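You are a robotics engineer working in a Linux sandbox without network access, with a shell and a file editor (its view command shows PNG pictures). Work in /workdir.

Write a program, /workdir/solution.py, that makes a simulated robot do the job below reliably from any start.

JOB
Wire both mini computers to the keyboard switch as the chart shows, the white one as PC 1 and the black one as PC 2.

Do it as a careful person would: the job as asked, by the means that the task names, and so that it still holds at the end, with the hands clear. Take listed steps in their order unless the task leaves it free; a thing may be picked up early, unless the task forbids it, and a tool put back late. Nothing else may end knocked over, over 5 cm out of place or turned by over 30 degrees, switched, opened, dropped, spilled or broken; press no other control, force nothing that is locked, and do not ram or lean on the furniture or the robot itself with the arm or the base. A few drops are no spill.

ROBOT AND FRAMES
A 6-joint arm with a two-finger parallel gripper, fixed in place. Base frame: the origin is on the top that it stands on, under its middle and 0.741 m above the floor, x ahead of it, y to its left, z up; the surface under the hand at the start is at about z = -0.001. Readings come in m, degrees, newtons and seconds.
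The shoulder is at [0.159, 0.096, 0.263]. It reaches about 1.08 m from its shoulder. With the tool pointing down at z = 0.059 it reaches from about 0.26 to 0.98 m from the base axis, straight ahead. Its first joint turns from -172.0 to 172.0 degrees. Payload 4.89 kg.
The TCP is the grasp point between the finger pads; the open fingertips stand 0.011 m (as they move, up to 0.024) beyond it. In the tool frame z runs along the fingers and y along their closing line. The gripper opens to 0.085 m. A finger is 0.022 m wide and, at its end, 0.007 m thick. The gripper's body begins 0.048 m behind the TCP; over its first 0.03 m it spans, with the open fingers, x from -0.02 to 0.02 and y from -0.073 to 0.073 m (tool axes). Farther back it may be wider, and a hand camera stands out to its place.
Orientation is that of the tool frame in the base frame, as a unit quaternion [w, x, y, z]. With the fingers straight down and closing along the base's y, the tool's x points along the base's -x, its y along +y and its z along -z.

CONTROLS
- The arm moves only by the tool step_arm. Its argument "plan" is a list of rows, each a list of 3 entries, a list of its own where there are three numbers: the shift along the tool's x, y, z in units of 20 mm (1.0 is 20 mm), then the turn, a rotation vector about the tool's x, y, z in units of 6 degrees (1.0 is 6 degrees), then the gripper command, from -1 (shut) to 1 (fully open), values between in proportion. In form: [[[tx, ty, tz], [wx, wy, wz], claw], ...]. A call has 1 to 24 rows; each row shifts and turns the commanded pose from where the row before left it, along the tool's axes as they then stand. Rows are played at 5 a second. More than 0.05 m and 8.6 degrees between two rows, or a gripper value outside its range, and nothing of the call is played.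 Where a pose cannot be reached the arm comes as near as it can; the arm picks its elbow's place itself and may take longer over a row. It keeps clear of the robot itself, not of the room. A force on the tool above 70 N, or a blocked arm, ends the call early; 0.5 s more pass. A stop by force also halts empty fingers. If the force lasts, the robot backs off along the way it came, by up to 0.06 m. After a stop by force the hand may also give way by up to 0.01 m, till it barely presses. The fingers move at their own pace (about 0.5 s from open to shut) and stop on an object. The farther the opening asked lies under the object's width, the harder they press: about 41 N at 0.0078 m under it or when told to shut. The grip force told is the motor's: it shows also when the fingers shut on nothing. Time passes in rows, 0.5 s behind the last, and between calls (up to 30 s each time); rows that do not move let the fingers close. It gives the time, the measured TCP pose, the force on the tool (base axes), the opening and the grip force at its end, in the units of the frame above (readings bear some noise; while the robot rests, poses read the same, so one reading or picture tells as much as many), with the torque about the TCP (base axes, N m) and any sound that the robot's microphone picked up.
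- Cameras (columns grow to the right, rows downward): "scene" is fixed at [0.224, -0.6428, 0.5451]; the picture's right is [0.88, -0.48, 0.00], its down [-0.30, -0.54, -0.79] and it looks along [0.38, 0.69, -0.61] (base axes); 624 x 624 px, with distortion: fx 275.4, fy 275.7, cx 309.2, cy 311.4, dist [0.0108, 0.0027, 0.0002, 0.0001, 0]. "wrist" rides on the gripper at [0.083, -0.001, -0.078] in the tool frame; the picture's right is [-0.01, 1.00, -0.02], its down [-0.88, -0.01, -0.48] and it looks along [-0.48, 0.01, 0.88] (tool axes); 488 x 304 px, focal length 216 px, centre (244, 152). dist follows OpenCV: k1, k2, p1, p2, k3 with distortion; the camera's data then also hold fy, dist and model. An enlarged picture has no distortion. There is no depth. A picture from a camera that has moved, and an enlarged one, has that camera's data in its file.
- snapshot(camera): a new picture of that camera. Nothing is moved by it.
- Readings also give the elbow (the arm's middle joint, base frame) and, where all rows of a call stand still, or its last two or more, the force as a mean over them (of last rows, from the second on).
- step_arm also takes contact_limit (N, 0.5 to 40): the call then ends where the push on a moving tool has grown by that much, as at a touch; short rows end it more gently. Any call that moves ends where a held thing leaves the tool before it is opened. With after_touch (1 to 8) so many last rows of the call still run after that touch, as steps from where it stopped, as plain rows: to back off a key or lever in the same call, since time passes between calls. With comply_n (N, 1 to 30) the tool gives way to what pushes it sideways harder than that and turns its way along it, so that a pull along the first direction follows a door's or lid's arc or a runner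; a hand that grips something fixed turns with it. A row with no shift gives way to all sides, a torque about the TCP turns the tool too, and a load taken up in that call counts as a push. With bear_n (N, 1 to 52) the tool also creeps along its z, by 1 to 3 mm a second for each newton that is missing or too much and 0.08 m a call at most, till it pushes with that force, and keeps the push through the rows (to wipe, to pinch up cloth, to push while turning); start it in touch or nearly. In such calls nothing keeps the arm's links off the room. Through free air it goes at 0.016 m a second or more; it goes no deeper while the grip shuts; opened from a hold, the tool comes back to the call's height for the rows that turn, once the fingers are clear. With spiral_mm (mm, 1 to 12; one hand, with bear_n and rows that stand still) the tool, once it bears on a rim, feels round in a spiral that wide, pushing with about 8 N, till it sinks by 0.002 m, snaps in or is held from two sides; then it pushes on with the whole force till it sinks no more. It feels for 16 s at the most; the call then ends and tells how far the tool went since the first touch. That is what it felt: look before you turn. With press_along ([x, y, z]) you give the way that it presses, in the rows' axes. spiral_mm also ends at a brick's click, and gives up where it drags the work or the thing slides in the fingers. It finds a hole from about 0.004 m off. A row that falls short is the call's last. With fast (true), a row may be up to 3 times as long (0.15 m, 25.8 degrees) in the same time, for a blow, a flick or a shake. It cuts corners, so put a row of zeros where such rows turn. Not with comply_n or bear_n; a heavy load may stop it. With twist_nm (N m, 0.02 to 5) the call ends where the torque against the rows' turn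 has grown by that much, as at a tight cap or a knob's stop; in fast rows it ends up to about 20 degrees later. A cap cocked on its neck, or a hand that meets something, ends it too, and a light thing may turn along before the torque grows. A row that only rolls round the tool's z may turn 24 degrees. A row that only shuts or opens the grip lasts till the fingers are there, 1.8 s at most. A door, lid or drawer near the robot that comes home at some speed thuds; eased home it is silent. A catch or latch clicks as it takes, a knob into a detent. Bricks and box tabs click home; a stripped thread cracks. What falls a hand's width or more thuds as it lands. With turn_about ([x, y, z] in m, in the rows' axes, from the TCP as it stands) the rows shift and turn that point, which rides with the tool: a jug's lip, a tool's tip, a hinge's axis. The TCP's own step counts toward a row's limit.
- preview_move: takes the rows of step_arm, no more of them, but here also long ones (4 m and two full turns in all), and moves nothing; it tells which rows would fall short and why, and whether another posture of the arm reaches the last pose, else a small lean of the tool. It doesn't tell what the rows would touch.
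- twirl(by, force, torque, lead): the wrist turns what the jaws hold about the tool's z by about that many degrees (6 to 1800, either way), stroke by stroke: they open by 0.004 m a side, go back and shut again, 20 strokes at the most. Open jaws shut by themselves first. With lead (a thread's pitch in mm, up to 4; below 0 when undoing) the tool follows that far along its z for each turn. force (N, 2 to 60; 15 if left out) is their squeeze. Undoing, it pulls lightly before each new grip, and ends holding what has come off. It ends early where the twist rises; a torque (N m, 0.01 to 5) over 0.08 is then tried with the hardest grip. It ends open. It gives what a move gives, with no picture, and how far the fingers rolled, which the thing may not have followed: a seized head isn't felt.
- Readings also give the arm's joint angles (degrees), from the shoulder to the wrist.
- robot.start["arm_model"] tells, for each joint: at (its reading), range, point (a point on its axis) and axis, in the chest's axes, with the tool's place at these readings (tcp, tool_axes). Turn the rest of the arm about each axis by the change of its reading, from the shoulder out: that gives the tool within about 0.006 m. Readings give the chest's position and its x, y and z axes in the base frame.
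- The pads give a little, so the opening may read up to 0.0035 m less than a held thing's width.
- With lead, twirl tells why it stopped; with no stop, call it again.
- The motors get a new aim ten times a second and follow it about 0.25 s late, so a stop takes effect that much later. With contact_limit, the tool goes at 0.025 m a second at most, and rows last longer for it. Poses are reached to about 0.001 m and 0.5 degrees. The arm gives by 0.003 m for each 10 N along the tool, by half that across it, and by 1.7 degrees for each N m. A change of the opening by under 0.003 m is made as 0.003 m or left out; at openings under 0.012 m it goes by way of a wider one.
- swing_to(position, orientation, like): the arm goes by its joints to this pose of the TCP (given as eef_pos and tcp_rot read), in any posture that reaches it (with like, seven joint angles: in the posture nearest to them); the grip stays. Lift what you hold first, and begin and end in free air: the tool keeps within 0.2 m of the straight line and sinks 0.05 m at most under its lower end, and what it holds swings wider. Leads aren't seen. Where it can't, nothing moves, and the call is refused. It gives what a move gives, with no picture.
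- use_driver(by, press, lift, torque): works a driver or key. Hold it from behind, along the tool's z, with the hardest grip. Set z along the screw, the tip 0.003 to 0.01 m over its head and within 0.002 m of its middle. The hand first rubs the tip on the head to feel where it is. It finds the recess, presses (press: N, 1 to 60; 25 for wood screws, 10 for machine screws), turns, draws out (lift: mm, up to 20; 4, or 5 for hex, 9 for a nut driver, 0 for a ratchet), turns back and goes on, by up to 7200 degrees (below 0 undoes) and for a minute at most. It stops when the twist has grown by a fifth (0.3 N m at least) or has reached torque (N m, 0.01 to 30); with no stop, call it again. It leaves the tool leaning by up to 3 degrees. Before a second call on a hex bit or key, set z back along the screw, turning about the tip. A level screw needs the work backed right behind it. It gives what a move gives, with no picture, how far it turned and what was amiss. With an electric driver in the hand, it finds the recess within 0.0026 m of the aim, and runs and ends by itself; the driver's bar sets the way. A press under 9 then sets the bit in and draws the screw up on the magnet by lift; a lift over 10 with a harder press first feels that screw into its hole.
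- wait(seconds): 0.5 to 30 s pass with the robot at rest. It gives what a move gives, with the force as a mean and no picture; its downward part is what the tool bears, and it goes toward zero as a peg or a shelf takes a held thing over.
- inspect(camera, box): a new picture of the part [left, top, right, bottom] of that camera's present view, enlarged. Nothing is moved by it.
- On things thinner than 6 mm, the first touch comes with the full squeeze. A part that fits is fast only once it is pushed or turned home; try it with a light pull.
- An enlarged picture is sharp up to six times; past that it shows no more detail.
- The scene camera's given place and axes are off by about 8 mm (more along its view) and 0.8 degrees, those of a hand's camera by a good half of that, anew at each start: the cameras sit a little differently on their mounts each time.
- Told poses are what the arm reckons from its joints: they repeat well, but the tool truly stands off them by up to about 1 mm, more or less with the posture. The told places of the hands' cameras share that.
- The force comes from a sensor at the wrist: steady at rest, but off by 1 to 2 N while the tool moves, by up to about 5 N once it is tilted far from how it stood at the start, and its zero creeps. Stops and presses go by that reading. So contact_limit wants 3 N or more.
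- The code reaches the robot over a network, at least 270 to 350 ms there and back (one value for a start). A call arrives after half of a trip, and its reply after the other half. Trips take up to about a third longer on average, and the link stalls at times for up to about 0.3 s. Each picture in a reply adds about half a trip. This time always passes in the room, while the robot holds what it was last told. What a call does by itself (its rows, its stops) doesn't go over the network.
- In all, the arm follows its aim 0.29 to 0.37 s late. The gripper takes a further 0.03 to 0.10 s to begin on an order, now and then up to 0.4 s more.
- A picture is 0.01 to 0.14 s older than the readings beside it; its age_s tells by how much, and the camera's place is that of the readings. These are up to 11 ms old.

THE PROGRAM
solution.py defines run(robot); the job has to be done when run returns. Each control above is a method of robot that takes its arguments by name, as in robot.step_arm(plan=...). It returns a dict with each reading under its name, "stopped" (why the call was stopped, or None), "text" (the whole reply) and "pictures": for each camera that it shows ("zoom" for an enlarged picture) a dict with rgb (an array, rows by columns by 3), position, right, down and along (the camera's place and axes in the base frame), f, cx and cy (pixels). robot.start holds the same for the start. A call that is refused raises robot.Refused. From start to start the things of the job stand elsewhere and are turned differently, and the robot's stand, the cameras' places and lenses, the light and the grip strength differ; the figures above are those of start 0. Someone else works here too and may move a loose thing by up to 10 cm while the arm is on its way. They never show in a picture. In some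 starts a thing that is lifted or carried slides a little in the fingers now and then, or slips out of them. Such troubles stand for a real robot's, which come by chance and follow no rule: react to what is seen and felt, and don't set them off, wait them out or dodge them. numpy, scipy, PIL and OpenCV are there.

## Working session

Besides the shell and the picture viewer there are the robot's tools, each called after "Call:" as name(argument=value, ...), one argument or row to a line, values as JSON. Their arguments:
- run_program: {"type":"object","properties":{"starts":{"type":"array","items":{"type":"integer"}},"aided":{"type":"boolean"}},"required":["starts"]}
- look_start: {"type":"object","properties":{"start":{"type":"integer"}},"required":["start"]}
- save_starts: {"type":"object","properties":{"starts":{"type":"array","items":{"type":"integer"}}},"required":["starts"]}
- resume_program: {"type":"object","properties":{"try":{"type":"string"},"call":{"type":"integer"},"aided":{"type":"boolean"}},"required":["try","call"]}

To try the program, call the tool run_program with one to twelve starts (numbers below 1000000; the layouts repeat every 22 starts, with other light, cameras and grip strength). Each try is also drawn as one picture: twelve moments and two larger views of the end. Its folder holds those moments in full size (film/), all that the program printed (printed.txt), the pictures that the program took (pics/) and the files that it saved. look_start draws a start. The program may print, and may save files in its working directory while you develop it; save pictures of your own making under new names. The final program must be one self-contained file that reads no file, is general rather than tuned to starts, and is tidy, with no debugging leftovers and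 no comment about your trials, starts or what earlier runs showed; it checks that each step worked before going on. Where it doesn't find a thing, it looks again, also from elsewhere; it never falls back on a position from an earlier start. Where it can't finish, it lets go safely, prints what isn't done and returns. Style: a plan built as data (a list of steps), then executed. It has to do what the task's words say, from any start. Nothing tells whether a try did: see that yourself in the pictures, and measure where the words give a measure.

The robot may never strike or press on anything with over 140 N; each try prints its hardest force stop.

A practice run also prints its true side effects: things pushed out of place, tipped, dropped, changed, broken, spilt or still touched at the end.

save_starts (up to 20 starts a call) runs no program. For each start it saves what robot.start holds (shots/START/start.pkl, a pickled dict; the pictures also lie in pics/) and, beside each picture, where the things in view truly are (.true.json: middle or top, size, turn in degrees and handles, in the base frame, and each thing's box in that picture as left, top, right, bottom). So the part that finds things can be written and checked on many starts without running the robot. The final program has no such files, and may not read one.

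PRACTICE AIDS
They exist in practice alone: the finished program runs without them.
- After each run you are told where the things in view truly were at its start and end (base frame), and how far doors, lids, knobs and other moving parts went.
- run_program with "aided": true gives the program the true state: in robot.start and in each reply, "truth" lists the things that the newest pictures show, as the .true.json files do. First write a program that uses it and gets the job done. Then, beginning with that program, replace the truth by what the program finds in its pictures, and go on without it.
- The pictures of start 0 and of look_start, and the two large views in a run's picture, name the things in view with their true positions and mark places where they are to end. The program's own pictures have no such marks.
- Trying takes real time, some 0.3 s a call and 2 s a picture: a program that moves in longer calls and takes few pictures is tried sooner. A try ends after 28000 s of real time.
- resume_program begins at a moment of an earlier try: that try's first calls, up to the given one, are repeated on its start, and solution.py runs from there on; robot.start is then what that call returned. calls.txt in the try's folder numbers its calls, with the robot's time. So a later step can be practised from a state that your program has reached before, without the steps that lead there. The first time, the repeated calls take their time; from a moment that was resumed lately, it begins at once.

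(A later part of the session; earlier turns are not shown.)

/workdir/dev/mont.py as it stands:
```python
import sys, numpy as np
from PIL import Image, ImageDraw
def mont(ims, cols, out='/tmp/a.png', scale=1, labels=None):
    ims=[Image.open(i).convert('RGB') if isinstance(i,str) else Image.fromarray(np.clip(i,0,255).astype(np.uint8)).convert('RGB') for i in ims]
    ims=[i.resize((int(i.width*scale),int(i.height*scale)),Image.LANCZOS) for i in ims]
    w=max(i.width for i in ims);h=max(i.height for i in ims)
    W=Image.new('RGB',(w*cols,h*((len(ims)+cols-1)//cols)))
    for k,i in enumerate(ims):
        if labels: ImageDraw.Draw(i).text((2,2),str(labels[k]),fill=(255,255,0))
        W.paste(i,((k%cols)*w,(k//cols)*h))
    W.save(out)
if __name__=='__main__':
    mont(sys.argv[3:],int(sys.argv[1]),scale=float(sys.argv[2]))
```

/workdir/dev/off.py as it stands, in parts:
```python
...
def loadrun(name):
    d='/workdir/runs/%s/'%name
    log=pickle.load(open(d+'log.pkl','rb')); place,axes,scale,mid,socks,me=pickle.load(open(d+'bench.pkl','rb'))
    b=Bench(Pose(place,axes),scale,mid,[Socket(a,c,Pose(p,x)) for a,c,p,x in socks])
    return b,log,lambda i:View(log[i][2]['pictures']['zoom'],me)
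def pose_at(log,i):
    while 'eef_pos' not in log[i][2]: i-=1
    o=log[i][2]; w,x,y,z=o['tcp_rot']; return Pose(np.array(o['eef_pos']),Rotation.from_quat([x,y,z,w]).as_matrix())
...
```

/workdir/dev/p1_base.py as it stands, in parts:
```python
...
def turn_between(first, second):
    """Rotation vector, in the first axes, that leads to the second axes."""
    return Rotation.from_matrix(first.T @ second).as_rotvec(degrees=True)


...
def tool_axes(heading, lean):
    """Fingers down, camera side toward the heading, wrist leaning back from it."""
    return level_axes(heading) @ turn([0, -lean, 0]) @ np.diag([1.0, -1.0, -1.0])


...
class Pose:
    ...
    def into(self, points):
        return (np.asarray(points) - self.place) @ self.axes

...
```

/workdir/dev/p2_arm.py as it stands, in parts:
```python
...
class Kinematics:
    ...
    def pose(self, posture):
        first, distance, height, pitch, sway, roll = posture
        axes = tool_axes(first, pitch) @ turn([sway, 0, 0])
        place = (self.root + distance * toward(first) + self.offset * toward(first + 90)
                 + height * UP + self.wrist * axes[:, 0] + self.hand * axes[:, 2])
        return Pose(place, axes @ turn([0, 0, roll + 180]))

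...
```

```bash
cd /workdir && cut -c1-230 runs/014_start8/out.txt | head -120
```

```text
[62 86] bench [ 0.2175  0.4355 -0.0052] 82.94 0.9866 [-3.45  4.36  2.69 -0.31  0.01 -0.14]
[67 94] survey 1.33(2/72) 1.33(2/60) 1.24(3/74) 1.08(3/59)
[72 101] survey 1.33(4/44) 1.31(3/47) 1.28(2/66) 1.27(3/55)
[72 101] == connect the USB socket of the black computer
[72 101] !! the hand cannot reach the socket
[75 107] == connect the USB socket of the black computer
[75 107] !! the hand cannot reach the socket
[78 111] == connect the USB socket of the black computer
[78 111] !! the hand cannot reach the socket
[81 114] == connect the USB socket of the black computer
[81 114] !! the hand cannot reach the socket
[84 118] == connect the video socket of the black computer
[89 121] survey 1.34(2/72) 1.33(2/60) 1.24(3/74) 1.07(3/59)
[95 133] close [ 0.104 -0.026] 19 1.39 0.91 dz -0.2 [-4.2  0.5 -0.1] T[ 0.  -0.1 -0.7] y0 t90
[95 133] lean 12 gap 6.0
[98 142] touch -0.9 F0.8
[101 145] grip rise -0.3 F0.3 open 21.3 (20.7) 59N
[102 145] hand -0.16 0.95 T[ 0.2  0.5 -0.2] y0 t90
[106 151] hand 0.15 0.95 T[-0.3 -0.4  0.8] y1 t90
[114 166] push 8.0/1,-0,-1 6.8/3,1,0 5.5/6,2,-0 5.4/11,0,-1 5.2/17,1,-2 []
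[115 167]   centred [ 0.2 -0.2]
[122 178] push 8.3/2,0,0 8.1/8,1,-1 8.0/13,-1,-2 7.9/18,1,-0 []
[123 180]   centred [0.  1.3]
[131 193] push 7.4/3,-1,0 6.4/4,-0,-0 5.6/9,-0,-0 5.4/14,-1,1 5.3/20,-0,-0 []
[132 194]   centred [-0.1 -1.4]
[139 206] push 7.9/4,1,-0 7.8/7,1,-1 7.6/13,2,-2 7.5/18,0,-2 []
[140 207]   centred [ 1.9 -0.2]
[147 218] push 8.0/5,1,0 7.9/10,1,-1 7.8/12,-0,-2 7.9/18,1,-2 []
[148 219]   centred [-1.7 -0.2]
[154 229] push 8.2/6,1,-0 8.0/10,0,-1 7.7/17,2,-2 []
[155 230]   centred [0.1 2.6]
[163 243] push 7.0/3,0,-1 5.9/6,2,-1 5.8/9,2,1 5.3/15,3,0 5.2/20,1,-1 []
[164 244]   centred [ 0.4 -2.9]
[166 249] aside [ 0.121 -0.07 ]
[170 257] !! the plug did not go in
[173 262] == connect the video socket of the black computer
[178 268] survey 1.35(2/60) 1.34(2/73) 1.21(3/75) 1.08(3/59)
[184 279] close [ 0.122 -0.066] 12 1.40 0.90 dz 0.1 [-3.2  0.   0. ] T[-0.1 -0.1 -0.7] y-0 t90
[184 279] lean 12 gap 6.0
[187 289] touch -1.1 F1.0
[190 292] grip rise -0.5 F0.6 open 20.7 (20.7) 59N
[191 292] hand 0.39 0.95 T[ 0.6 -0.  -0.3] y1 t90
[195 298] hand -0.04 0.95 T[-0.7  0.2  0.7] y1 t90
[203 313] push 6.9/3,0,-1 6.3/5,2,-1 5.6/9,4,-2 5.2/14,2,-2 5.1/19,1,-1 []
[204 314]   centred [ 0.4 -0.3]
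[212 327] push 7.4/3,0,-3 6.5/5,2,-2 5.9/9,4,-2 5.4/14,3,-4 5.0/19,1,-2 []
[213 328]   centred [0.5 0.8]
[221 341] push 7.1/1,0,4 5.9/6,2,3 5.5/10,4,3 5.1/14,3,2 4.9/19,1,1 []
[222 343]   centred [ 0.4 -0.8]
[230 356] push 7.2/3,-1,1 5.7/6,-2,1 5.0/10,-1,0 4.9/14,-2,-1 4.8/20,-3,-2 []
[231 357]   centred [1.4 0. ]
[238 368] push 7.9/4,1,-0 7.8/9,1,-1 7.7/15,2,-2 7.5/20,0,-3 []
[239 370]   centred [-1.6 -0.2]
[246 381] push 8.0/4,-1,-1 7.8/9,-0,-2 7.7/14,-1,-0 7.6/20,1,-1 []
[247 382]   centred [-0.   2.6]
[255 395] push 7.5/3,1,0 7.2/8,2,0 5.5/9,5,1 5.0/14,4,0 4.9/18,2,-1 []
[256 397]   centred [ 0.6 -2.8]
[258 401] aside [ 0.106 -0.1  ]
[262 409] !! the plug did not go in
[265 414] == connect the video socket of the black computer
[270 420] survey 1.33(2/68) 1.31(2/60) 1.22(3/75) 1.09(3/61)
[276 431] close [ 0.109 -0.094] 21 1.39 0.91 dz -0.0 [-1.1  1.  -0.1] T[ 0.2  0.3 -0.7] y-0 t90
[276 431] lean 12 gap 6.0
[279 440] touch -0.8 F0.6
[282 444] grip rise -0.2 F0.2 open 20.7 (20.7) 59N
[283 444] hand 0.20 0.95 T[ 0.4 -0.8 -0.5] y-0 t90
[287 450] hand -0.18 0.95 T[0.3 0.4 0.2] y0 t90
[296 466] push 7.6/4,1,-0 5.9/6,4,0 4.9/7,3,0 2.3/7,2,-0 1.8/10,2,-0 -0.8/10,2,-0 ['snap']
[297 467]   centred [ 0.6 -0. ]
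[302 474] gap [ 1.5 -0.3] 0.88 T[ 0.2 -0.6 -0.5] y0 t90
[302 474] == connect the USB socket of PC 1
[307 480] survey 1.33(4/45) 1.30(3/46) 1.29(3/55) 1.29(3/67)
[313 491] close [-0.077 -0.055] 47 1.35 0.88 dz -0.2 [-4.2  0.3 -0. ] T[-0.1  0.6 -0.7] y0 t90
[313 491] lean 12 gap 6.0
[316 500] touch -0.9 F1.7
[319 504] grip rise -0.3 F0.3 open 17.1 (16.8) 59N
[320 504] hand 0.18 0.93 T[ 0.3 -0.1  0.5] y0 t90
[324 510] hand 0.38 0.93 T[ 0.2 -0.4  0.2] y1 t90
[331 522] push 6.3/3,2,1 5.6/7,4,1 5.3/11,3,-0 5.1/16,3,-2 []
[332 524]   centred [0.5 0. ]
[339 535] push 6.1/2,1,-2 5.6/7,3,-2 5.2/13,2,-1 5.0/19,5,-2 []
[340 536]   centred [0.5 1.1]
[348 549] push 7.4/6,1,-1 5.5/6,4,0 5.2/12,3,-2 5.1/15,3,-3 4.8/21,6,-3 []
[349 551]   centred [ 0.7 -1.8]
[357 564] push 6.0/4,1,1 5.4/9,1,0 5.0/15,1,-1 4.8/21,3,-2 4.7/26,3,-1 []
[358 565]   centred [ 2.2 -0.1]
[363 571] gap [-5.8 -0.4] 0.91 T[-5.5 -0.2 -0.3] y1 t89
[379 598] push 4.8/5,-0,0 4.4/9,2,-0 4.4/13,2,0 4.2/19,3,0 2.3/20,1,0 2.2/25,1,-2 0.4/26,3,-0 -0.0/30,4,-0 -0.2/35,6,-1 -0.5/39,5,-2 -1.6/42,7,-2 ['snap']
[386 607] gap [-0.1 -1.2] 0.89 T[-0.3 -1.5 -0.3] y4 t89
[386 607] == connect the video socket of PC 2
[391 614] survey S(3/60) 1.33(2/92) 1.24(3/76) 1.08(3/60)
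[397 624] close [ 0.054 -0.064] 20 1.39 0.90 dz 0.0 [-2.8  0.9 -0. ] T[-0.3  0.3 -0.7] y0 t90
[397 624] lean 12 gap 6.0
[400 633] touch -1.2 F0.7
[403 637] grip rise -0.6 F0.2 open 20.7 (20.7) 58N
[404 637] hand 0.81 0.95 T[-0.1 -0.2 -0.3] y0 t90
[408 642] hand -0.54 1.00 T[-0.9  0.4  0.3] y0 t91
[415 655] push 7.9/7,0,-1 7.9/10,-1,-2 7.7/16,1,-2 7.8/21,0,-1 []
[416 656]   centred [ 0.  -0.3]
[422 666] push 7.9/6,-1,-0 7.8/12,0,-1 7.6/18,-1,-2 []
[423 667]   centred [-0.1  1.2]
[429 677] push 8.1/5,-0,-0 7.9/11,1,-1 7.8/17,0,-2 []
[430 678]   centred [ 0.1 -1.6]
[437 689] push 5.5/2,2,-0 5.3/9,1,-2 5.2/12,1,-3 5.0/18,3,-4 []
[438 690]   centred [ 2.1 -0.4]
[445 702] push 7.6/6,2,0 7.4/11,4,-0 5.3/13,7,-0 5.1/18,6,-1 []
[446 703]   centred [-1.  -0.1]
[452 713] push 8.0/7,-0,0 7.8/12,-2,-2 7.6/16,1,-2 []
[453 714]   centred [-0.1  2.7]
[460 725] push 7.8/5,-1,-1 7.8/9,2,1 7.7/14,1,0 7.5/21,3,-1 []
[461 726]   centred [ 0.2 -2.8]
[463 730] aside [ 0.077 -0.1  ]
[467 738] !! the plug did not go in
[470 743] == connect the video socket of PC 2
[475 749] survey S(2/63) 1.34(2/92) 1.24(3/80) 1.07(3/64)
[481 760] close [ 0.076 -0.091] 20 1.39 0.91 dz -0.2 [-2.7  0.3  0.1] T[ 0.  -0.1 -0.7] y0 t90
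[481 760] lean 12 gap 6.0
[484 770] touch -1.0 F0.7
[487 773] grip rise -0.4 F0.3 open 20.7 (20.7) 59N
[488 773] hand 0.23 1.00 T[ 0.2 -0.5 -0.2] y1 t90
```

```bash
cd /workdir && cut -c1-200 runs/014_start0/out.txt | head -130
```

```text
[60 81] bench [ 0.4632 -0.0998 -0.0011] -3.15 0.935 [-5.27  2.71 -1.67 -0.    0.38  0.14]
[65 90] survey 1.34(2/67) 1.30(3/47) 1.29(3/47) 1.27(3/47)
[70 96] survey 1.33(3/54) 1.32(4/40) 1.31(3/40) 1.31(5/69)
[70 96] == connect the video socket of the white computer
[75 102] survey 1.34(2/67) 1.30(2/47) 1.29(3/47) 1.27(3/47)
[81 113] close [-0.187 -0.075] -39 1.40 0.91 dz -0.9 [1.2 0.4 0. ] T[-0.  -0.2  0.5] y-0 t90
[81 113] lean 28 gap 6.0
[84 122] touch -0.3 F1.1
[87 126] grip rise 0.3 F0.2 open 19.5 (19.6) 41N
[88 126] hand 0.40 1.00 T[ 0.  -0.1  0.2] y0 t90
[92 132] hand 0.47 0.95 T[-0.3  0.1 -0.5] y0 t93
[102 151] push 8.0/0,-0,-0 6.9/3,-2,-4 6.4/6,-1,-5 4.8/7,-1,-2 3.4/9,-2,-2 1.3/10,-3,-3 -0.6/10,-2,-2 ['snap']
[103 152]   centred [-0.6 -0.9]
[110 166] heard: pop
[113 170] hand 0.22 0.61 T[0.2 0.2 0. ] y-1 t92
[116 175] hand 0.28 0.86 T[-0.8  0.7 -0.4] y-1 t92
[124 190] push 7.7/1,1,0 7.6/6,1,-0 7.4/12,2,-2 7.4/15,2,1 7.0/21,3,-3 []
[125 192]   centred [ 0.4 -0.2]
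[133 205] push 7.6/1,0,0 7.4/7,1,-0 7.4/10,0,-1 7.2/15,1,-2 6.9/21,3,-3 []
[134 207]   centred [0.3 1.1]
[142 220] push 7.5/0,-1,-0 7.4/6,0,-1 7.2/12,3,-2 7.2/15,2,1 7.1/21,3,0 []
[143 222]   centred [ 0.3 -1.5]
[151 236] push 7.5/0,0,0 7.4/5,1,0 7.3/9,1,-0 6.9/15,2,-2 6.8/21,3,-3 []
[152 237]   centred [ 2.1 -0.2]
[162 255] push 7.5/0,-0,-3 5.7/2,0,-4 4.5/4,2,-13 3.4/6,1,-5 2.1/9,3,-6 1.0/12,2,-6 -0.7/13,2,-6 ['snap']
[163 256]   centred [-1.3 -1.9]
[168 262] gap [-1.1  0.5] 0.92 T[-0.6  0.3 -1.1] y-2 t94
[168 262] == connect the video socket of PC 2
[173 269] survey S(2/44) 1.34(2/61) 1.30(2/40) 1.27(2/64)
[179 280] close [ 0.043 -0.025] -9 1.38 0.92 dz -0.7 [ 1.3 -0.   0.1] T[ 0.5 -0.3  0.5] y0 t90
[179 280] lean 12 gap 6.0
[182 289] touch -0.4 F1.1
[185 293] grip rise 0.2 F1.2 open 19.5 (19.6) 40N
[186 293] hand 0.00 0.00 T[ 0.3 -0.2  0.4] y0 t90
[190 299] hand 2.18 0.90 T[ 0.7  0.1 -1.3] y-0 t97
[190 299] aside [ 0.045 -0.07 ]
[194 307] !! the plug slid in the fingers
[197 312] == connect the video socket of PC 2
[202 318] survey S(2/39) 1.32(2/60) 1.32(2/39) 1.26(2/66)
[208 329] close [ 0.043 -0.069] -1 1.39 0.92 dz -0.7 [3.1 0.3 0.1] T[-0.5 -0.4  0.5] y0 t90
[208 329] lean 12 gap 6.0
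[211 338] touch -0.5 F2.0
[214 342] grip rise 0.1 F0.9 open 20.0 (19.6) 41N
[215 342] hand 0.04 0.95 T[0.4 0.3 1. ] y-0 t90
[219 348] hand -0.03 0.95 T[-0.1 -0.3  0.6] y-0 t90
[226 361] push 8.1/6,-1,-1 8.0/9,1,-1 7.7/15,2,-2 7.6/21,3,-0 []
[227 363]   centred [ 0.3 -0.2]
[234 375] push 8.0/5,-1,-0 7.9/11,-1,-1 7.7/15,2,-2 7.7/22,2,-3 []
[235 376]   centred [0.1 1.1]
[243 390] push 8.0/4,-1,0 7.4/9,-1,1 6.1/9,-2,1 5.5/13,-1,0 5.4/19,-1,-1 []
[244 391]   centred [-0.3 -1.3]
[250 401] push 7.9/4,-1,-0 7.8/10,-1,-2 7.6/16,-0,-3 []
[251 403]   centred [ 1.7 -0.2]
[259 416] push 6.4/2,1,2 5.9/5,1,-1 5.6/9,-1,-1 5.4/16,2,-2 5.3/20,2,-3 []
[260 418]   centred [-1.6 -0.2]
[267 430] push 8.0/6,0,-1 7.9/11,-1,-2 7.5/16,2,-2 7.4/22,2,-3 []
[268 431]   centred [0.1 2.5]
[275 443] push 8.2/5,0,-1 8.0/9,-1,-2 7.9/15,0,-0 7.3/22,0,-2 []
[276 445]   centred [ 0. -3.]
[278 449] aside [ 0.015 -0.07 ]
[282 456] !! the plug did not go in
[285 462] == connect the video socket of PC 2
[290 468] survey S(2/34) 1.34(2/35) 1.31(2/60) 1.25(2/59)
[296 479] close [ 0.013 -0.067] 2 1.39 0.91 dz -0.3 [ 3.3 -0.1  0.1] T[-0.3 -1.   0.5] y-0 t90
[296 479] lean 12 gap 6.0
[299 488] touch -0.7 F2.9
[302 492] grip rise -0.1 F1.0 open 20.0 (19.6) 41N
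[303 492] hand 0.01 0.95 T[-0.3  0.1  0.9] y0 t90
[307 498] hand -0.03 1.00 T[-0.2 -0.5  0.2] y-0 t90
[314 511] push 7.8/5,2,1 7.7/9,2,-1 7.5/16,2,-1 7.3/21,2,-2 []
[315 512]   centred [ 0.4 -0.1]
[322 524] push 7.9/5,1,-0 7.7/12,0,-1 7.7/14,2,-1 7.5/21,2,-3 []
[323 526]   centred [0.2 1.2]
[329 536] push 8.0/7,0,-0 7.8/13,0,-2 7.7/16,0,0 []
[330 537]   centred [ 0.  -1.5]
[336 547] push 7.9/7,0,-1 7.7/13,1,-2 7.6/17,-0,-3 []
[337 549]   centred [ 1.8 -0.2]
[343 559] push 7.8/6,1,0 7.6/13,1,-2 7.4/19,1,-2 []
[344 560]   centred [-1.7 -0.2]
[350 570] push 7.9/5,1,0 7.7/11,1,-2 7.4/17,0,-2 []
[351 571]   centred [0.1 2.7]
[357 581] push 7.8/5,1,1 7.6/11,1,-0 7.4/17,1,-1 []
[358 582]   centred [ 0.1 -2.8]
[360 587] aside [ 0.06 -0.07]
[364 594] !! the plug did not go in
[367 600] == connect the video socket of PC 2
[372 606] survey S(2/42) 1.33(3/41) 1.30(2/60) 1.26(2/68)
[378 617] close [ 0.058 -0.066] -4 1.35 0.92 dz -0.6 [2.5 0.  0. ] T[ 0.6 -0.4  0.5] y0 t90
[378 617] lean 12 gap 6.0
[381 626] touch -0.1 F1.0
[384 630] grip rise 0.5 F0.6 open 19.5 (19.6) 41N
[385 630] hand 0.64 0.95 T[ 0.3 -0.5  0.6] y0 t90
[389 635] hand -0.13 1.00 T[-1.   0.2  0.9] y-0 t90
[395 647] push 7.8/6,0,-0 7.7/10,-1,1 7.4/16,-0,0 []
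[396 648]   centred [-0.  0.]
[403 660] push 7.4/5,0,-0 7.2/11,-0,-2 7.1/13,1,-2 7.0/20,1,-3 []
[404 661]   centred [0.1 1.1]
[410 671] push 7.4/7,0,-0 7.3/13,1,1 7.1/19,1,0 []
[411 672]   centred [ 0.1 -1.4]
[417 682] push 7.3/5,1,-0 7.1/11,1,-1 7.1/17,1,-2 []
[418 684]   centred [ 1.9 -0.2]
[425 696] push 7.5/6,2,-1 7.3/10,1,-2 7.2/16,-0,-3 7.0/23,1,-2 []
[426 697]   centred [-1.6 -0.3]
[432 707] push 7.4/6,1,-0 7.2/13,2,-2 7.2/16,1,-3 []
[433 708]   centred [0.2 2.6]
[440 720] push 7.5/6,0,-1 7.4/9,2,-1 7.2/15,2,1 6.8/21,3,-1 []
[441 722]   centred [ 0.3 -2.9]
[443 726] aside [ 0.06 -0.07]
[447 733] !! the plug did not go in
[450 739] == connect the USB socket of PC 1
[455 745] survey 1.34(3/54) 1.33(2/40) 1.33(4/68) 1.33(3/39)
[461 756] close [-0.044 -0.03 ] -13 1.38 0.90 dz -0.3 [-0.7  0.1  0.1] T[ 0.1 -0.6  0.4] y0 t90
[461 756] lean 12 gap 6.0
[464 764] touch -0.4 F2.4
[467 768] grip rise 0.2 F0.9 open 16.0 (15.9) 41N
[468 768] hand -0.68 0.53 T[-1.  -0.3  0.3] y0 t90
[472 774] hand -0.26 0.92 T[-1.  -0.4 -0.4] y-0 t90
[478 785] push 7.3/5,0,-0 7.1/12,1,-2 6.8/19,2,-4 []
[479 787]   centred [ 0.2 -0.2]
[485 797] push 7.2/4,0,-0 6.9/11,1,-1 6.6/18,2,-3 []
[486 798]   centred [0.2 1.2]
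[492 808] push 7.2/4,0,-1 7.0/11,1,1 6.8/18,2,-0 []
[493 809]   centred [ 0.2 -1.4]
[499 819] push 7.3/5,1,-1 7.0/11,2,-2 6.7/18,3,-3 []
[500 820]   centred [ 2.  -0.3]
[507 832] push 7.0/5,1,-0 6.8/11,2,1 6.6/16,2,0 6.5/23,3,-1 []
[508 834]   centred [-1.4 -0. ]
[514 844] push 7.0/4,0,-0 6.8/10,1,-1 7.0/18,3,-3 []
[515 845]   centred [0.2 2.6]
[521 855] push 7.0/7,2,-2 6.8/11,1,-2 6.6/18,2,-1 []
```

```bash
cd /workdir/dev && cat > /tmp/q.py <<'E'
from off import *
b,log,V=loadrun('014_start0')
for s in b.sockets: print(s, b.frame.into(s.pose.place)*1000, s.pose.place)
for t in log[0][2]['truth']: print({k:v for k,v in t.items() if k!='box'})
print(b.table)
E
python3 /tmp/q.py 2>&1 | cut -c1-260; PYTHONPATH=. python3 /tmp/q.py | cut -c1-260 ; cat p4_devices.py
```

```text
Traceback (most recent call last):
  File "/tmp/q.py", line 1, in <module>
    from off import *
ModuleNotFoundError: No module named 'off'
# ----------------------------------------------------------------- devices
# Nominal measures in mm, from the foot of the middle of a device's front; their
# scale is measured.  The bench frame lies there for the switch: x along the
# fronts, y into the sockets.  A device is named by its side: -1, 0 or 1.

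SOCKET_HEIGHT = 40
SWITCH_HEIGHT = 80
PORT_PAIRS = ((-1, -24, 24), (0, -78, -32), (0, 32, 78), (1, -24, 24))
SWITCH_CASE = ((-104, 0, 0), (104, 98, SWITCH_HEIGHT))
COMPUTER_CASE = ((-61, 0, 0), (61, 118, 72))
COMPUTER_SEARCH = (0.235, 0.3, 0.17)
HOLES = {"red": (15.15, 5.6), "blue": (13.2, 5.6)}
RIM = 0.67
SWITCH_TITLE = (("P", -86.5, -69.1), ("C", -67.2, -47.6), ("1", -37.2, -22.4),
                ("P", 23.4, 40.8), ("C", 42.7, 62.3), ("2", 71.9, 86.9))
TITLE_MIDDLES = np.array([(x, y, SWITCH_HEIGHT) for x, y in (
    (-78.9, 25.4), (-58.3, 23.5), (-30.1, 22.3), (30.6, 25.4), (51.2, 23.5), (79.4, 22.9))])
TITLE_MIDDLE = (0, 23.3, SWITCH_HEIGHT)
TITLE_HEIGHT = 21
LABELS = {"red": (("V", -16.3, -9.2), ("I", -8.5, -6.9), ("D", -5.6, 0.9), ("E", 2.1, 8.0),
                  ("O", 8.8, 16.3)),
          "blue": (("U", -11.1, -4.5), ("S", -3.5, 3.1), ("B", 4.3, 11.2))}
LABEL_HEIGHT = 7.7
LABEL_ABOVE_SOCKET = 14.2
TITLE_VIEWS = ((0, 0, 0, 0.26, 12), (0, -55, 22, 0.24, 17), (0, 55, 22, 0.24, 17),
               (0, 0, -10, 0.17, 24))
BASELINE_VIEWS = ((-130, 0, 8, 0.2, 22), (130, 0, 8, 0.2, 22))
SWITCH_VIEWS = ((30, 50, 0.23), (0, 62, 0.25), (-25, 48, 0.23))
COMPUTER_VIEWS = ((25, 50, 0.22), (0, 58, 0.23), (0, 25, 0.2))
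SPARE_VIEWS = ((15, 40, 0.2), (-20, 45, 0.22), (40, 55, 0.25))


@dataclass(eq=False)
class Socket:
    device: str
    colour: str
    pose: Pose

    def __str__(self):
        return f"the {'video' if self.colour == 'red' else 'USB'} socket of {self.device}"


@dataclass
class Bench:
    frame: Pose
    scale: float
    middles: dict = field(default_factory=lambda: {s: s * COMPUTER_SEARCH[0] for s in (-1, 0, 1)})
    sockets: list = field(default_factory=list)

    def at(self, nominal, side=0):
        return self.frame.out(np.asarray(nominal) * self.scale * MM + (self.middles[side], 0, 0))

    @property
    def inward(self):
        return self.frame.heading + 90

    @property
    def table(self):
        return self.frame.place[2]

    def cases(self):
        return [self.frame.into(self.at(COMPUTER_CASE if side else SWITCH_CASE, side))
                for side in self.middles]

    def obstacles(self):
        """The cases, the table, and the room behind them that chart and wall may take."""
        boxes = self.cases() + [((-2, -2, -1), (2, 2, 0)), ((-2, 0.32, 0), (2, 1, 2)),
                                ((-0.3, 0.1, 0), (0.3, 0.4, 0.1)),
                                ((-0.3, 0.14, 0), (0.3, 0.4, 0.2)),
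                                ((-0.3, 0.19, 0), (0.3, 0.4, 0.29))]
        return {index: (self.frame, *box) for index, box in enumerate(boxes)}

    def fit(self, nominal, measured):
        """Takes the level frame and the scale that suit measured points of the switch."""
        model, seen = ((points[:, 0] + 1j * points[:, 1]) for points in (nominal * MM, measured))
        model = model - model.mean()
        factor = np.vdot(model, seen - seen.mean()) / np.vdot(model, model)
        axes = level_axes(np.angle(factor, deg=True))
        self.scale = abs(factor)
        self.frame = Pose(measured.mean(0) - axes @ nominal.mean(0) * self.scale * MM, axes)


def draw_letters(canvas, letters, row, height, pitch):
    """Draws bold capitals, each between its left and right edge, about the middle column."""
    for letter, left, right in letters:
        glyph = np.zeros((140, 140), np.uint8)
        cv2.putText(glyph, letter, (20, 115), cv2.FONT_HERSHEY_SIMPLEX, 4, 255, 20)
        x, y, wide, high = cv2.boundingRect(glyph)
        first, last = (round(canvas.shape[1] / 2 + edge / pitch) for edge in (left, right))
        top, bottom = (round(row + 0.5 + side * height / pitch / 2) for side in (-1, 1))
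        canvas[top:bottom, first:last] = cv2.resize(
            glyph[y:y + high, x:x + wide], (last - first, bottom - top),
            interpolation=cv2.INTER_AREA) / 255


def find_title(view):
    """A rough bench from the orange 'PC 1 | PC 2' on the switch's top, or None."""
    pitch = 2
    title = np.zeros((111, 111), np.float32)
    draw_letters(title, SWITCH_TITLE, 55, TITLE_HEIGHT, pitch)
    title[45:66, 55] = 0.7
    title = cv2.GaussianBlur(title, (0, 0), 1.0)
    under = np.append(view.camera.place[:2], SWITCH_HEIGHT * MM)
    grid = plane_grid(under, toward(0), toward(-90), 1.1, 1.1, pitch * MM)
    orange = view.sample(np.clip(view.tint("orange") - 0.05, 0, 0.15), grid)
    orange[::2, ::2] += 0.004
    found = []
    for heading, scale in itertools.product(range(0, 360, 4), (0.88, 0.94, 1.0, 1.06)):
        pattern = cv2.warpAffine(title, cv2.getRotationMatrix2D((55, 55), heading, scale), (111, 111))
        found.append((*best_match(orange, pattern), heading, scale))
    score, cell, heading, scale = max(found)
    if score < 0.55:
        return None
    axes = level_axes(heading)
    return Bench(Pose(grid[cell] - axes @ TITLE_MIDDLE * scale * MM, axes), scale)


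def title_marks(view, bench):
    """Pixels of the middles of those title letters that show whole, by letter index."""
    pitch = 0.25
    right, inward, _ = bench.frame.axes.T
    grid = plane_grid(bench.at(TITLE_MIDDLE), right, -inward, 0.25, 0.1, pitch * bench.scale * MM)
    orange = view.sample(view.tint("orange"), grid)
    title = np.zeros((111, 741), np.float32)
    draw_letters(title, SWITCH_TITLE, 55, TITLE_HEIGHT, pitch)
    score, cell = best_match(cv2.GaussianBlur(np.clip(orange, 0, None), (0, 0), 5),
                             cv2.GaussianBlur(title, (0, 0), 5))
    if score < 0.45:
        return {}
    peak = cv2.dilate(cv2.GaussianBlur(orange, (0, 0), 2), np.ones((25, 25), np.uint8))
    count, _, stats, middles = cv2.connectedComponentsWithStats(
        np.uint8(orange > np.maximum(0.45 * peak, 0.04)))
    expected = bench.at(TITLE_MIDDLES) + grid[cell] - bench.at(TITLE_MIDDLE)
    marks = {}
    for blob in range(1, count):
        wide, high = stats[blob, 2:4] * pitch
        place = grid[0, 0] + (right * middles[blob, 0] - inward * middles[blob, 1]) * pitch * bench.scale * MM
        misses = np.linalg.norm(expected - place, axis=1)
        _, left, right_edge = SWITCH_TITLE[misses.argmin()]
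        if misses.min() < 8 * MM and abs(high - TITLE_HEIGHT) < 3 and abs(wide - right_edge + left) < 3:
            marks[int(misses.argmin())] = view.project(place)
    return marks


def label_patterns(letters, width, pitch):
    """Pictures of a label, each with whether the case is lighter than the lettering."""
    label = np.zeros((round(5 / pitch) * 2 + 1, round(width / pitch / 2) * 2 + 1), np.float32)
    draw_letters(label, letters, len(label) // 2, LABEL_HEIGHT, pitch)
    label = cv2.GaussianBlur(label, (0, 0), 1.2)
    return (label, False), (-label, True)


def find_computer(view, bench, side):
    """How far along the fronts a computer's pair of labels shows, or None."""
    pitch, size = 0.5, bench.scale * MM
    letters = [(letter, left + middle, right + middle)
               for colour, middle in zip(LABELS, PORT_PAIRS[0][1:])
               for letter, left, right in LABELS[colour]]
    grid = plane_grid(bench.at((0, 0, SOCKET_HEIGHT + LABEL_ABOVE_SOCKET), side),
                      bench.frame.axes[:, 0], -UP, 170 * size, 36 * size, pitch * size)
    image = view.sample(view.grey(), grid)
    score, cell = max(best_match(image, label) for label, _ in label_patterns(letters, 86, pitch))
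    return bench.frame.into(grid[cell])[0] if score > 0.5 else None


def soft_box(x, y, width, height, blur):
    return ((special.erf((x + width / 2) / blur) - special.erf((x - width / 2) / blur))
            * (special.erf((y + height / 2) / blur) - special.erf((y - height / 2) / blur)) / 4)


def read_socket(view, bench, place):
    """Finds a socket near a place by its label and rim.

    Returns its pixel, the colour of lead that the label asks for and whether the
    case is lighter than the lettering; None if it does not show."""
    pitch, size = 0.25, bench.scale * MM
    right, grey = bench.frame.axes[:, 0], view.grey()
    above = UP * LABEL_ABOVE_SOCKET * size
    grid = plane_grid(place + above, right, -UP, 54 * size, 28 * size, pitch * size)
    image = view.sample(grey, grid)
    score, cell, colour, light = max((*best_match(image, label), colour, light) for colour in LABELS
                                     for label, light in label_patterns(LABELS[colour], 36, pitch))
    middle = grid[cell] - above
    grid = plane_grid(middle, right, -UP, 21 * size, 11 * size, 0.15 * size)
    if score < 0.55 or not view.shows(grid).all():
        return None
    values = view.sample(grey, grid).ravel()
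    x, y = (((grid - middle) @ axis).ravel() / size for axis in (right, UP))
    width, height = HOLES[colour]

    def misfit(guess):
        across, upward, blur = x - guess[0], y - guess[1], guess[2]
        parts = np.column_stack([np.ones_like(x), x, y, soft_box(across, upward, width, height, blur),
                                 soft_box(across, upward, width + 2 * RIM, height + 2 * RIM, blur)])
        return parts @ np.linalg.lstsq(parts, values, rcond=None)[0] - values

    fit = optimize.least_squares(misfit, [0, 0, 0.4], bounds=([-2, -2, 0.1], [2, 2, 1.2]))
    if fit.fun.var() > 0.5 * values.var() or np.abs(fit.x[:2]).max() > 1.2:
        return None
    return view.project(middle + (fit.x[0] * right + fit.x[1] * UP) * size), colour, light


def adjust(camera, sightings, guesses):
    """Solves for the hand camera's mount error and the sighted points together.

    A sighting is (view, point index, pixel, weight)."""
    by_view = {}
    for view, *rest in sightings:
        by_view.setdefault(view, []).append(rest)
    groups = [(view, *map(np.array, zip(*rows))) for view, rows in by_view.items()]

    def misfit(values):
        camera.mount_error[:] = values[:6]
        points = values[6:].reshape(-1, 3)
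        parts = [values[:3] * 0.02, values[3:6] * 0.0002, (points - guesses).ravel() * 0.003]
        for view, indices, pixels, weights in groups:
            distances = np.linalg.norm(points[indices] - view.told.place, axis=1)
            parts.append(((view.project(points[indices]) - pixels)
                          * (weights * distances / view.focal)[:, None]).ravel())
        return np.concatenate(parts) / MM

    fit = optimize.least_squares(misfit, np.append(camera.mount_error, guesses), x_scale="jac",
                                 loss="soft_l1", f_scale=0.15, max_nfev=40)
    misfit(fit.x)
    return fit.x[6:].reshape(-1, 3)


def search_bearings(robot):
    """Bearings at which to look for the switch: first where the scene camera sees red."""
    view = View(robot.start["pictures"]["scene"])
    pixels = np.argwhere(view.tint("red") > 0.07)[:, ::-1]
    places = view.on_level(pixels, 0.0)
    places = places[np.linalg.norm(places, axis=1) < 0.95]
    if len(places) < 20:
        places = np.array([robot.start["eef_pos"]])
    first = heading_of(unit(places).mean(0))
    bearings = [wrap(first + change) for change in (0, -25, 25, -60, 60, -100, 100)]
    return [bearing for bearing in bearings if -80 < bearing < 150]


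def find_switch(robot, arm, camera):
    arm.slide(arm.aim.shifted(UP * max(0.38 - arm.aim.place[2], 0)), 0.03)
    for bearing in search_bearings(robot):
        for swing in (90, 150):
            arm.travel(Pose(0.5 * toward(bearing - 8) + 0.38 * UP, tool_axes(bearing + swing, 10)))
            bench = find_title(camera.picture())
            if bench is not None:
                return bench
    raise Failed("the keyboard switch was not found")


class BenchSurvey:
    """Collects sightings of the title letters and the sockets, and solves for them."""

    LETTERS = len(TITLE_MIDDLES)
    NOMINAL = np.vstack([TITLE_MIDDLES, [(x, 0, SOCKET_HEIGHT) for pair in PORT_PAIRS for x in pair[1:]]])
    SIDES = np.append(np.zeros(LETTERS, int), np.repeat([pair[0] for pair in PORT_PAIRS], 2))

    def __init__(self, arm, camera, bench):
        self.arm, self.camera, self.bench = arm, camera, bench
        self.title_views = []
        self.socket_views = []
        self.readings = {}
        self.measured = {}
        arm.obstacles.update(bench.obstacles())

    def points(self):
        return np.array([self.measured.get(index, self.bench.at(nominal, side))
                         for index, (nominal, side) in enumerate(zip(self.NOMINAL, self.SIDES))])

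    def shoot_title(self):
        corners = box_corners((-105, -5, SWITCH_HEIGHT), (105, 52, SWITCH_HEIGHT))
        self.title_views.append(self.camera.picture(self.bench.at(corners)))

    def look_at_title(self, aside, swing, *viewpoint):
        self.camera.face(self.bench.at(np.add(TITLE_MIDDLE, (aside, 0, 0))),
                         self.bench.inward + swing, *viewpoint)
        self.shoot_title()

    def face_front(self, side, middle, swing, *viewpoint):
        self.camera.face(self.bench.at((middle, 0, SOCKET_HEIGHT + 12), side),
                         self.bench.inward + swing, *viewpoint)

    def shoot_front(self, side, left, right):
        return self.camera.picture(self.bench.at(box_corners((left, 0, 28), (right, 0, 66)), side))

    def look_at_ports(self, pairs, *viewpoint):
        middle = np.mean([PORT_PAIRS[pair][1:] for pair in pairs])
        self.face_front(PORT_PAIRS[pairs[0]][0], middle, *viewpoint)
        for pair in pairs:
            side, left, right = PORT_PAIRS[pair]
            self.socket_views.append((self.shoot_front(side, left - 25, right + 25), pair))

    def look_for_computer(self, side):
        for viewpoint, distance in itertools.product(COMPUTER_VIEWS, COMPUTER_SEARCH):
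            self.bench.middles[side] = side * distance
            self.face_front(side, 0, *viewpoint)
            middle = find_computer(self.shoot_front(side, -85, 85), self.bench, side)
            if middle is not None:
                self.bench.middles[side] = middle
                self.arm.obstacles.update(self.bench.obstacles())
                return
        raise Failed("a computer was not found")

    def solve(self):
        points = self.points()
        sightings = [(view, index, pixel, 0.4) for view in self.title_views
                     for index, pixel in title_marks(view, self.bench).items()]
        self.readings = {index: [] for index in range(self.LETTERS, len(points))}
        for (view, pair), port in itertools.product(self.socket_views, (0, 1)):
            index = self.LETTERS + 2 * pair + port
            reading = read_socket(view, self.bench, points[index])
            if reading is not None:
                sightings.append((view, index, reading[0], 1.0))
                self.readings[index].append(reading[1:])
        fixed = np.bincount([sighting[1] for sighting in sightings], minlength=len(points)) >= 2
        on_switch = fixed & (self.SIDES == 0)
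        if on_switch.sum() < 3:
            raise Failed("the switch's lettering could not be measured")
        points = adjust(self.camera, sightings, points)
        self.measured = {index: points[index] for index in np.flatnonzero(fixed)}
        self.bench.fit(self.NOMINAL[on_switch], points[on_switch])
        self.arm.obstacles.update(self.bench.obstacles())

    def unsure_pairs(self):
        return sorted({(index - self.LETTERS) // 2 for index, readings in self.readings.items()
                       if len(readings) < 2 or len(set(readings)) > 1})

    def run(self):
        for viewpoint in TITLE_VIEWS:
            self.look_at_title(*viewpoint)
        self.solve()
        for viewpoint in BASELINE_VIEWS:
            self.look_at_title(*viewpoint)
        for viewpoint in SWITCH_VIEWS:
            self.look_at_ports((1, 2), *viewpoint)
            self.shoot_title()
        self.solve()
        for pair in (0, 3):
            self.look_for_computer(PORT_PAIRS[pair][0])
            for viewpoint in COMPUTER_VIEWS:
                self.look_at_ports((pair,), *viewpoint)
        self.solve()
        for viewpoint in SPARE_VIEWS:
            for pair in self.unsure_pairs():
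                self.look_at_ports((pair,), *viewpoint)
                self.solve()
        self.name_sockets()

    def name_sockets(self):
        for index, readings in self.readings.items():
            if len(readings) < 2:
                raise Failed("a socket was not found")
            colour, light = max(readings, key=readings.count)
            computer = "the white computer" if light else "the black computer"
            device = {1: "PC 1", 2: "PC 2"}.get((index - self.LETTERS) // 2, computer)
            pose = Pose(self.measured[index], level_axes(self.bench.inward))
            self.bench.sockets.append(Socket(device, colour, pose))
        if len({str(socket) for socket in self.bench.sockets}) < len(self.readings):
            raise Failed("the sockets could not be told apart")

Traceback (most recent call last):
  File "/tmp/q.py", line 1, in <module>
    from off import *
  File "/workdir/dev/off.py", line 3, in <module>
    from sol import *
  File "/workdir/dev/sol.py", line 11, in <module>
    import cv2
ModuleNotFoundError: No module named 'cv2'
```

```bash
cd /workdir/dev && cp /tmp/q.py q.py && python3 q.py | cut -c1-260; ls ../runs; ls e*.py t*.py
```

```text
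the video socket of the white computer [-257.5746    1.2548   37.2664] [ 0.2061 -0.0844  0.0361]
the USB socket of the white computer [-212.5776    1.3356   37.1527] [ 0.251  -0.0868  0.036 ]
the video socket of PC 1 [-72.8238  -0.1469  37.5539] [ 0.3905 -0.096   0.0364]
the USB socket of PC 1 [-29.8778  -0.1284  37.4379] [ 0.4334 -0.0983  0.0363]
the video socket of PC 2 [29.9089 -0.0779 37.2768] [ 0.4931 -0.1015  0.0362]
the USB socket of PC 2 [72.9679 -0.1512 37.2282] [ 0.5361 -0.104   0.0361]
the video socket of the black computer [212.4388   0.3636  37.1527] [ 0.6754 -0.1111  0.036 ]
the USB socket of the black computer [257.3947   0.3405  37.0549] [ 0.7203 -0.1136  0.0359]
{'name': 'red video lead', 'centre': [0.207, -0.296, 0.001], 'corners': [[0.179, -0.367, 0.001], [0.296, -0.289, 0.004], [0.259, -0.18, 0.004], [0.138, -0.313, 0.001]], 'top_z': 0.004}
{'name': 'red video plug', 'centre': [0.273, -0.165, 0.005], 'size': [0.02, 0.011, 0.046], 'yaw': -43.0, 'tilt': 90, 'foot_top_z': [-0.001, 0.01]}
{'name': 'red video plug', 'centre': [0.301, -0.269, 0.005], 'size': [0.02, 0.011, 0.046], 'yaw': -14.0, 'tilt': 90, 'foot_top_z': [-0.001, 0.01]}
{'name': 'blue usb lead', 'centre': [0.373, -0.242, 0.001], 'corners': [[0.35, -0.316, 0.001], [0.399, -0.314, 0.001], [0.412, -0.146, 0.004], [0.332, -0.142, 0.004]], 'top_z': 0.004}
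{'name': 'blue usb plug', 'centre': [0.328, -0.122, 0.004], 'size': [0.016, 0.009, 0.044], 'yaw': 10.0, 'tilt': 90, 'foot_top_z': [-0.001, 0.008]}
{'name': 'blue usb plug', 'centre': [0.418, -0.127, 0.004], 'size': [0.016, 0.009, 0.044], 'yaw': -16.0, 'tilt': 90, 'foot_top_z': [-0.001, 0.008]}
{'name': 'red video lead', 'centre': [0.542, -0.248, 0.003], 'corners': [[0.578, -0.305, 0.005], [0.592, -0.159, 0.004], [0.501, -0.148, 0.004], [0.492, -0.298, 0.002]], 'top_z': 0.005}
{'name': 'red video plug', 'centre': [0.505, -0.127, 0.005], 'size': [0.02, 0.011, 0.046], 'yaw': -12.0, 'tilt': 90, 'foot_top_z': [-0.001, 0.01]}
{'name': 'red video plug', 'centre': [0.59, -0.138, 0.005], 'size': [0.02, 0.011, 0.046], 'yaw': 4.0, 'tilt': 90, 'foot_top_z': [-0.001, 0.01]}
{'name': 'blue usb lead', 'centre': [0.638, -0.323, 0.001], 'corners': [[0.651, -0.396, 0.001], [0.722, -0.242, 0.004], [0.588, -0.215, 0.004], [0.598, -0.386, 0.001]], 'top_z': 0.004}
{'name': 'blue usb plug', 'centre': [0.584, -0.196, 0.004], 'size': [0.016, 0.009, 0.044], 'yaw': 12.0, 'tilt': 90, 'foot_top_z': [-0.001, 0.008]}
{'name': 'blue usb plug', 'centre': [0.731, -0.224, 0.004], 'size': [0.016, 0.009, 0.044], 'yaw': -26.0, 'tilt': 90, 'foot_top_z': [-0.001, 0.008]}
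{'name': 'wiring chart', 'centre': [0.471, 0.137, 0.13], 'size': [0.414, 0.19, 0.262], 'yaw': -3.0, 'tilt': 0, 'foot_top_z': [-0.001, 0.261]}
-0.0011167192141326443
002_start3
003_start0
004_start0
005_start0
006_start0
007_start0
007_start1
007_start2
007_start3
007_start4
007_start5
007_start6
007_start7
007_start8
007_start9
008_start0
009_start0
010_start0
011_start5
011_start6
011_start8
012_start1
012_start8
013_start1
013_start8
014_start0
014_start1
014_start8
e1.py
e2.py
e3.py
e4.py
e5.py
e6.py
e7.py
e8.py
e9.py
t1.py
t2.py
t3.py
t4.py
t5.py
t6.py
```

```bash
cd /workdir/dev && cat > q.py <<'E'
from off import *
b,log,V=loadrun('014_start0')
def tr(i0,i1,s):
    for i in range(i0,i1):
        n,k,o=log[i]
        if 'force' not in o: continue
        p=pose_at(log,i); ax=s.pose.axes
        print(i,n,np.round(s.pose.into(p.place)*1000,1),np.round(turn_between(ax@tool_axes(0,12),p.axes),1),np.round(np.array(o['force'])@ax,1),np.round(np.array(o['moment'])@ax,2),o['opening'])
tr(473,480,b.sockets[3])
tr(390,397,b.sockets[4])
tr(236,245,b.sockets[4])
E
python3 q.py | cut -c1-260; ls ../runs/014_start0/film; cat e9.py | head -80
```

```text
473 step_arm [-31.1   2.5  28.1] [ 0.  -0.3 -0.4] [-1.   0.   0.8] [-0.01 -0.13 -0.02] 0.016
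474 step_arm [-21.9   2.   28. ] [-0.  -0.4 -0.4] [-3.   0.3  0.5] [-0.03 -0.08 -0.03] 0.016
475 wait [-21.9   2.   28. ] [-0.  -0.4 -0.4] [-3.6  0.6  0.6] [-0.07 -0.07 -0.06] 0.016
476 step_arm [-21.8   2.   28.2] [ 0.  -0.8 -0.3] [-8.5  0.7  0.3] [-0.01  0.03 -0.06] 0.016
477 step_arm [-21.6   2.   28.4] [-0.  -1.3 -0.1] [-15.3   2.   -1. ] [-0.02  0.19 -0.07] 0.016
478 step_arm [-21.3   2.   28.5] [-0.  -1.8 -0.2] [-22.9   2.4  -2.9] [ 0.01  0.44 -0.1 ] 0.016
479 step_arm [-21.5   2.   28.4] [-0.1 -1.4 -0.2] [-15.7   1.4  -2.2] [ 0.02  0.34 -0.08] 0.016
390 step_arm [-33.6   2.   27.2] [-0.2 -0.2 -0.2] [-1.3 -0.1  0.8] [-0.02 -0.16 -0.01] 0.0195
391 step_arm [-24.1   2.1  27.8] [-0.2 -0.2 -0.2] [-0.8  0.1  0.3] [-0.03 -0.12 -0.02] 0.0195
392 wait [-24.1   2.1  27.8] [-0.2 -0.2 -0.2] [-1.1 -0.2  0.3] [-0.   -0.15 -0.01] 0.0195
393 step_arm [-23.8   2.2  28. ] [-0.2 -0.6 -0.2] [-7.4 -0.  -0.1] [ 0.05  0.06 -0.05] 0.0195
394 step_arm [-23.7   2.3  28.1] [-0.3 -0.8 -0.2] [-11.3  -0.8   1.2] [ 0.03  0.07 -0.09] 0.0195
395 step_arm [-23.4   2.2  28.4] [-0.2 -1.3 -0.1] [-17.4  -0.7   0.3] [-0.01  0.24 -0.12] 0.0195
396 step_arm [-23.5   2.2  28.2] [-0.2 -0.9 -0.2] [-11.7  -1.    0.5] [-0.01  0.12 -0.11] 0.0195
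236 step_arm [-29.4   1.2  23.5] [ 0.  -0.1 -0.2] [ 0.1 -0.3  0.3] [ 0.06  0.03 -0.01] 0.02
237 step_arm [-25.    1.   21.2] [ 0.  -0.1 -0.2] [-0.5  0.3  0.7] [-0.06 -0.05 -0.01] 0.02
238 wait [-25.1   0.9  21.3] [ 0.  -0.1 -0.2] [-0.3  0.1  0.4] [-0.02 -0.06  0.  ] 0.02
239 step_arm [-24.5   0.2  22. ] [-0.1 -0.4 -0.1] [-4.3 -1.   0.7] [-0.03  0.05 -0.02] 0.02
240 step_arm [-24.   -0.1  22.1] [-0.2 -0.6 -0.2] [-8.8 -1.2  1.6] [-0.02  0.09  0.01] 0.02
241 step_arm [-22.7  -0.3  22. ] [-0.3 -0.7 -0. ] [-9.5 -2.1  1.1] [-0.08  0.19 -0.06] 0.02
242 step_arm [-22.1  -0.4  21.8] [-0.2 -1.   0. ] [-13.1  -1.    0.8] [-0.02  0.25 -0.05] 0.02
243 step_arm [-22.   -0.4  22. ] [-0.1 -1.4  0.1] [-19.6  -0.7  -0.4] [-0.    0.41 -0.07] 0.02
244 step_arm [-22.3  -0.4  21.7] [-0.2 -0.5 -0.1] [-5.  -3.2  0.6] [-0.06  0.04 -0.08] 0.02
00_0s.png
01_34s.png
02_71s.png
03_116s.png
04_162s.png
05_228s.png
06_285s.png
07_399s.png
08_550s.png
09_681s.png
10_797s.png
11_900s.png
def run(robot):
    arm=Arm(robot); camera=HandCamera(robot,arm)
    if robot.start['joint angles'][0]>80:
      for first in range(10,125,15):
        line=''
        for height,pitch in ((0.3,0),(0.45,10)):
            lo,hi=0.12,0.55
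            for _ in range(7):
                d=(lo+hi)/2; P=arm.model.pose([first,d,height,pitch,0,60]); t=robot.preview_move(plan=arm.rows([arm.model.pose([84,0.6,height,pitch,0,60]),arm.model.pose([first,0.6,height,pitch,0,60]),P]))['text']
                if 'every' in t: hi=d
                else: lo=d
            line+=' %.3f:%.0f'%(hi,arm.clearance(arm.model.pose([first,hi,height,pitch,0,60]))*1000)
        log(first,line)
    bench=find_switch(robot,arm,camera)
    sv=BenchSurvey(arm,camera,bench); sv.run(); dev_bench(bench,camera)
    for k in range(3):
        log(round(bench.scale,4),np.round(camera.mount_error*[1e3,1e3,1e3,1,1,1],2),'\n',np.round((bench.frame.into(sv.points())-sv.NOMINAL*bench.scale*MM).T[:,6:]*1000,2))
        if k==1: del sv.title_views[4:6]
        sv.solve()
```

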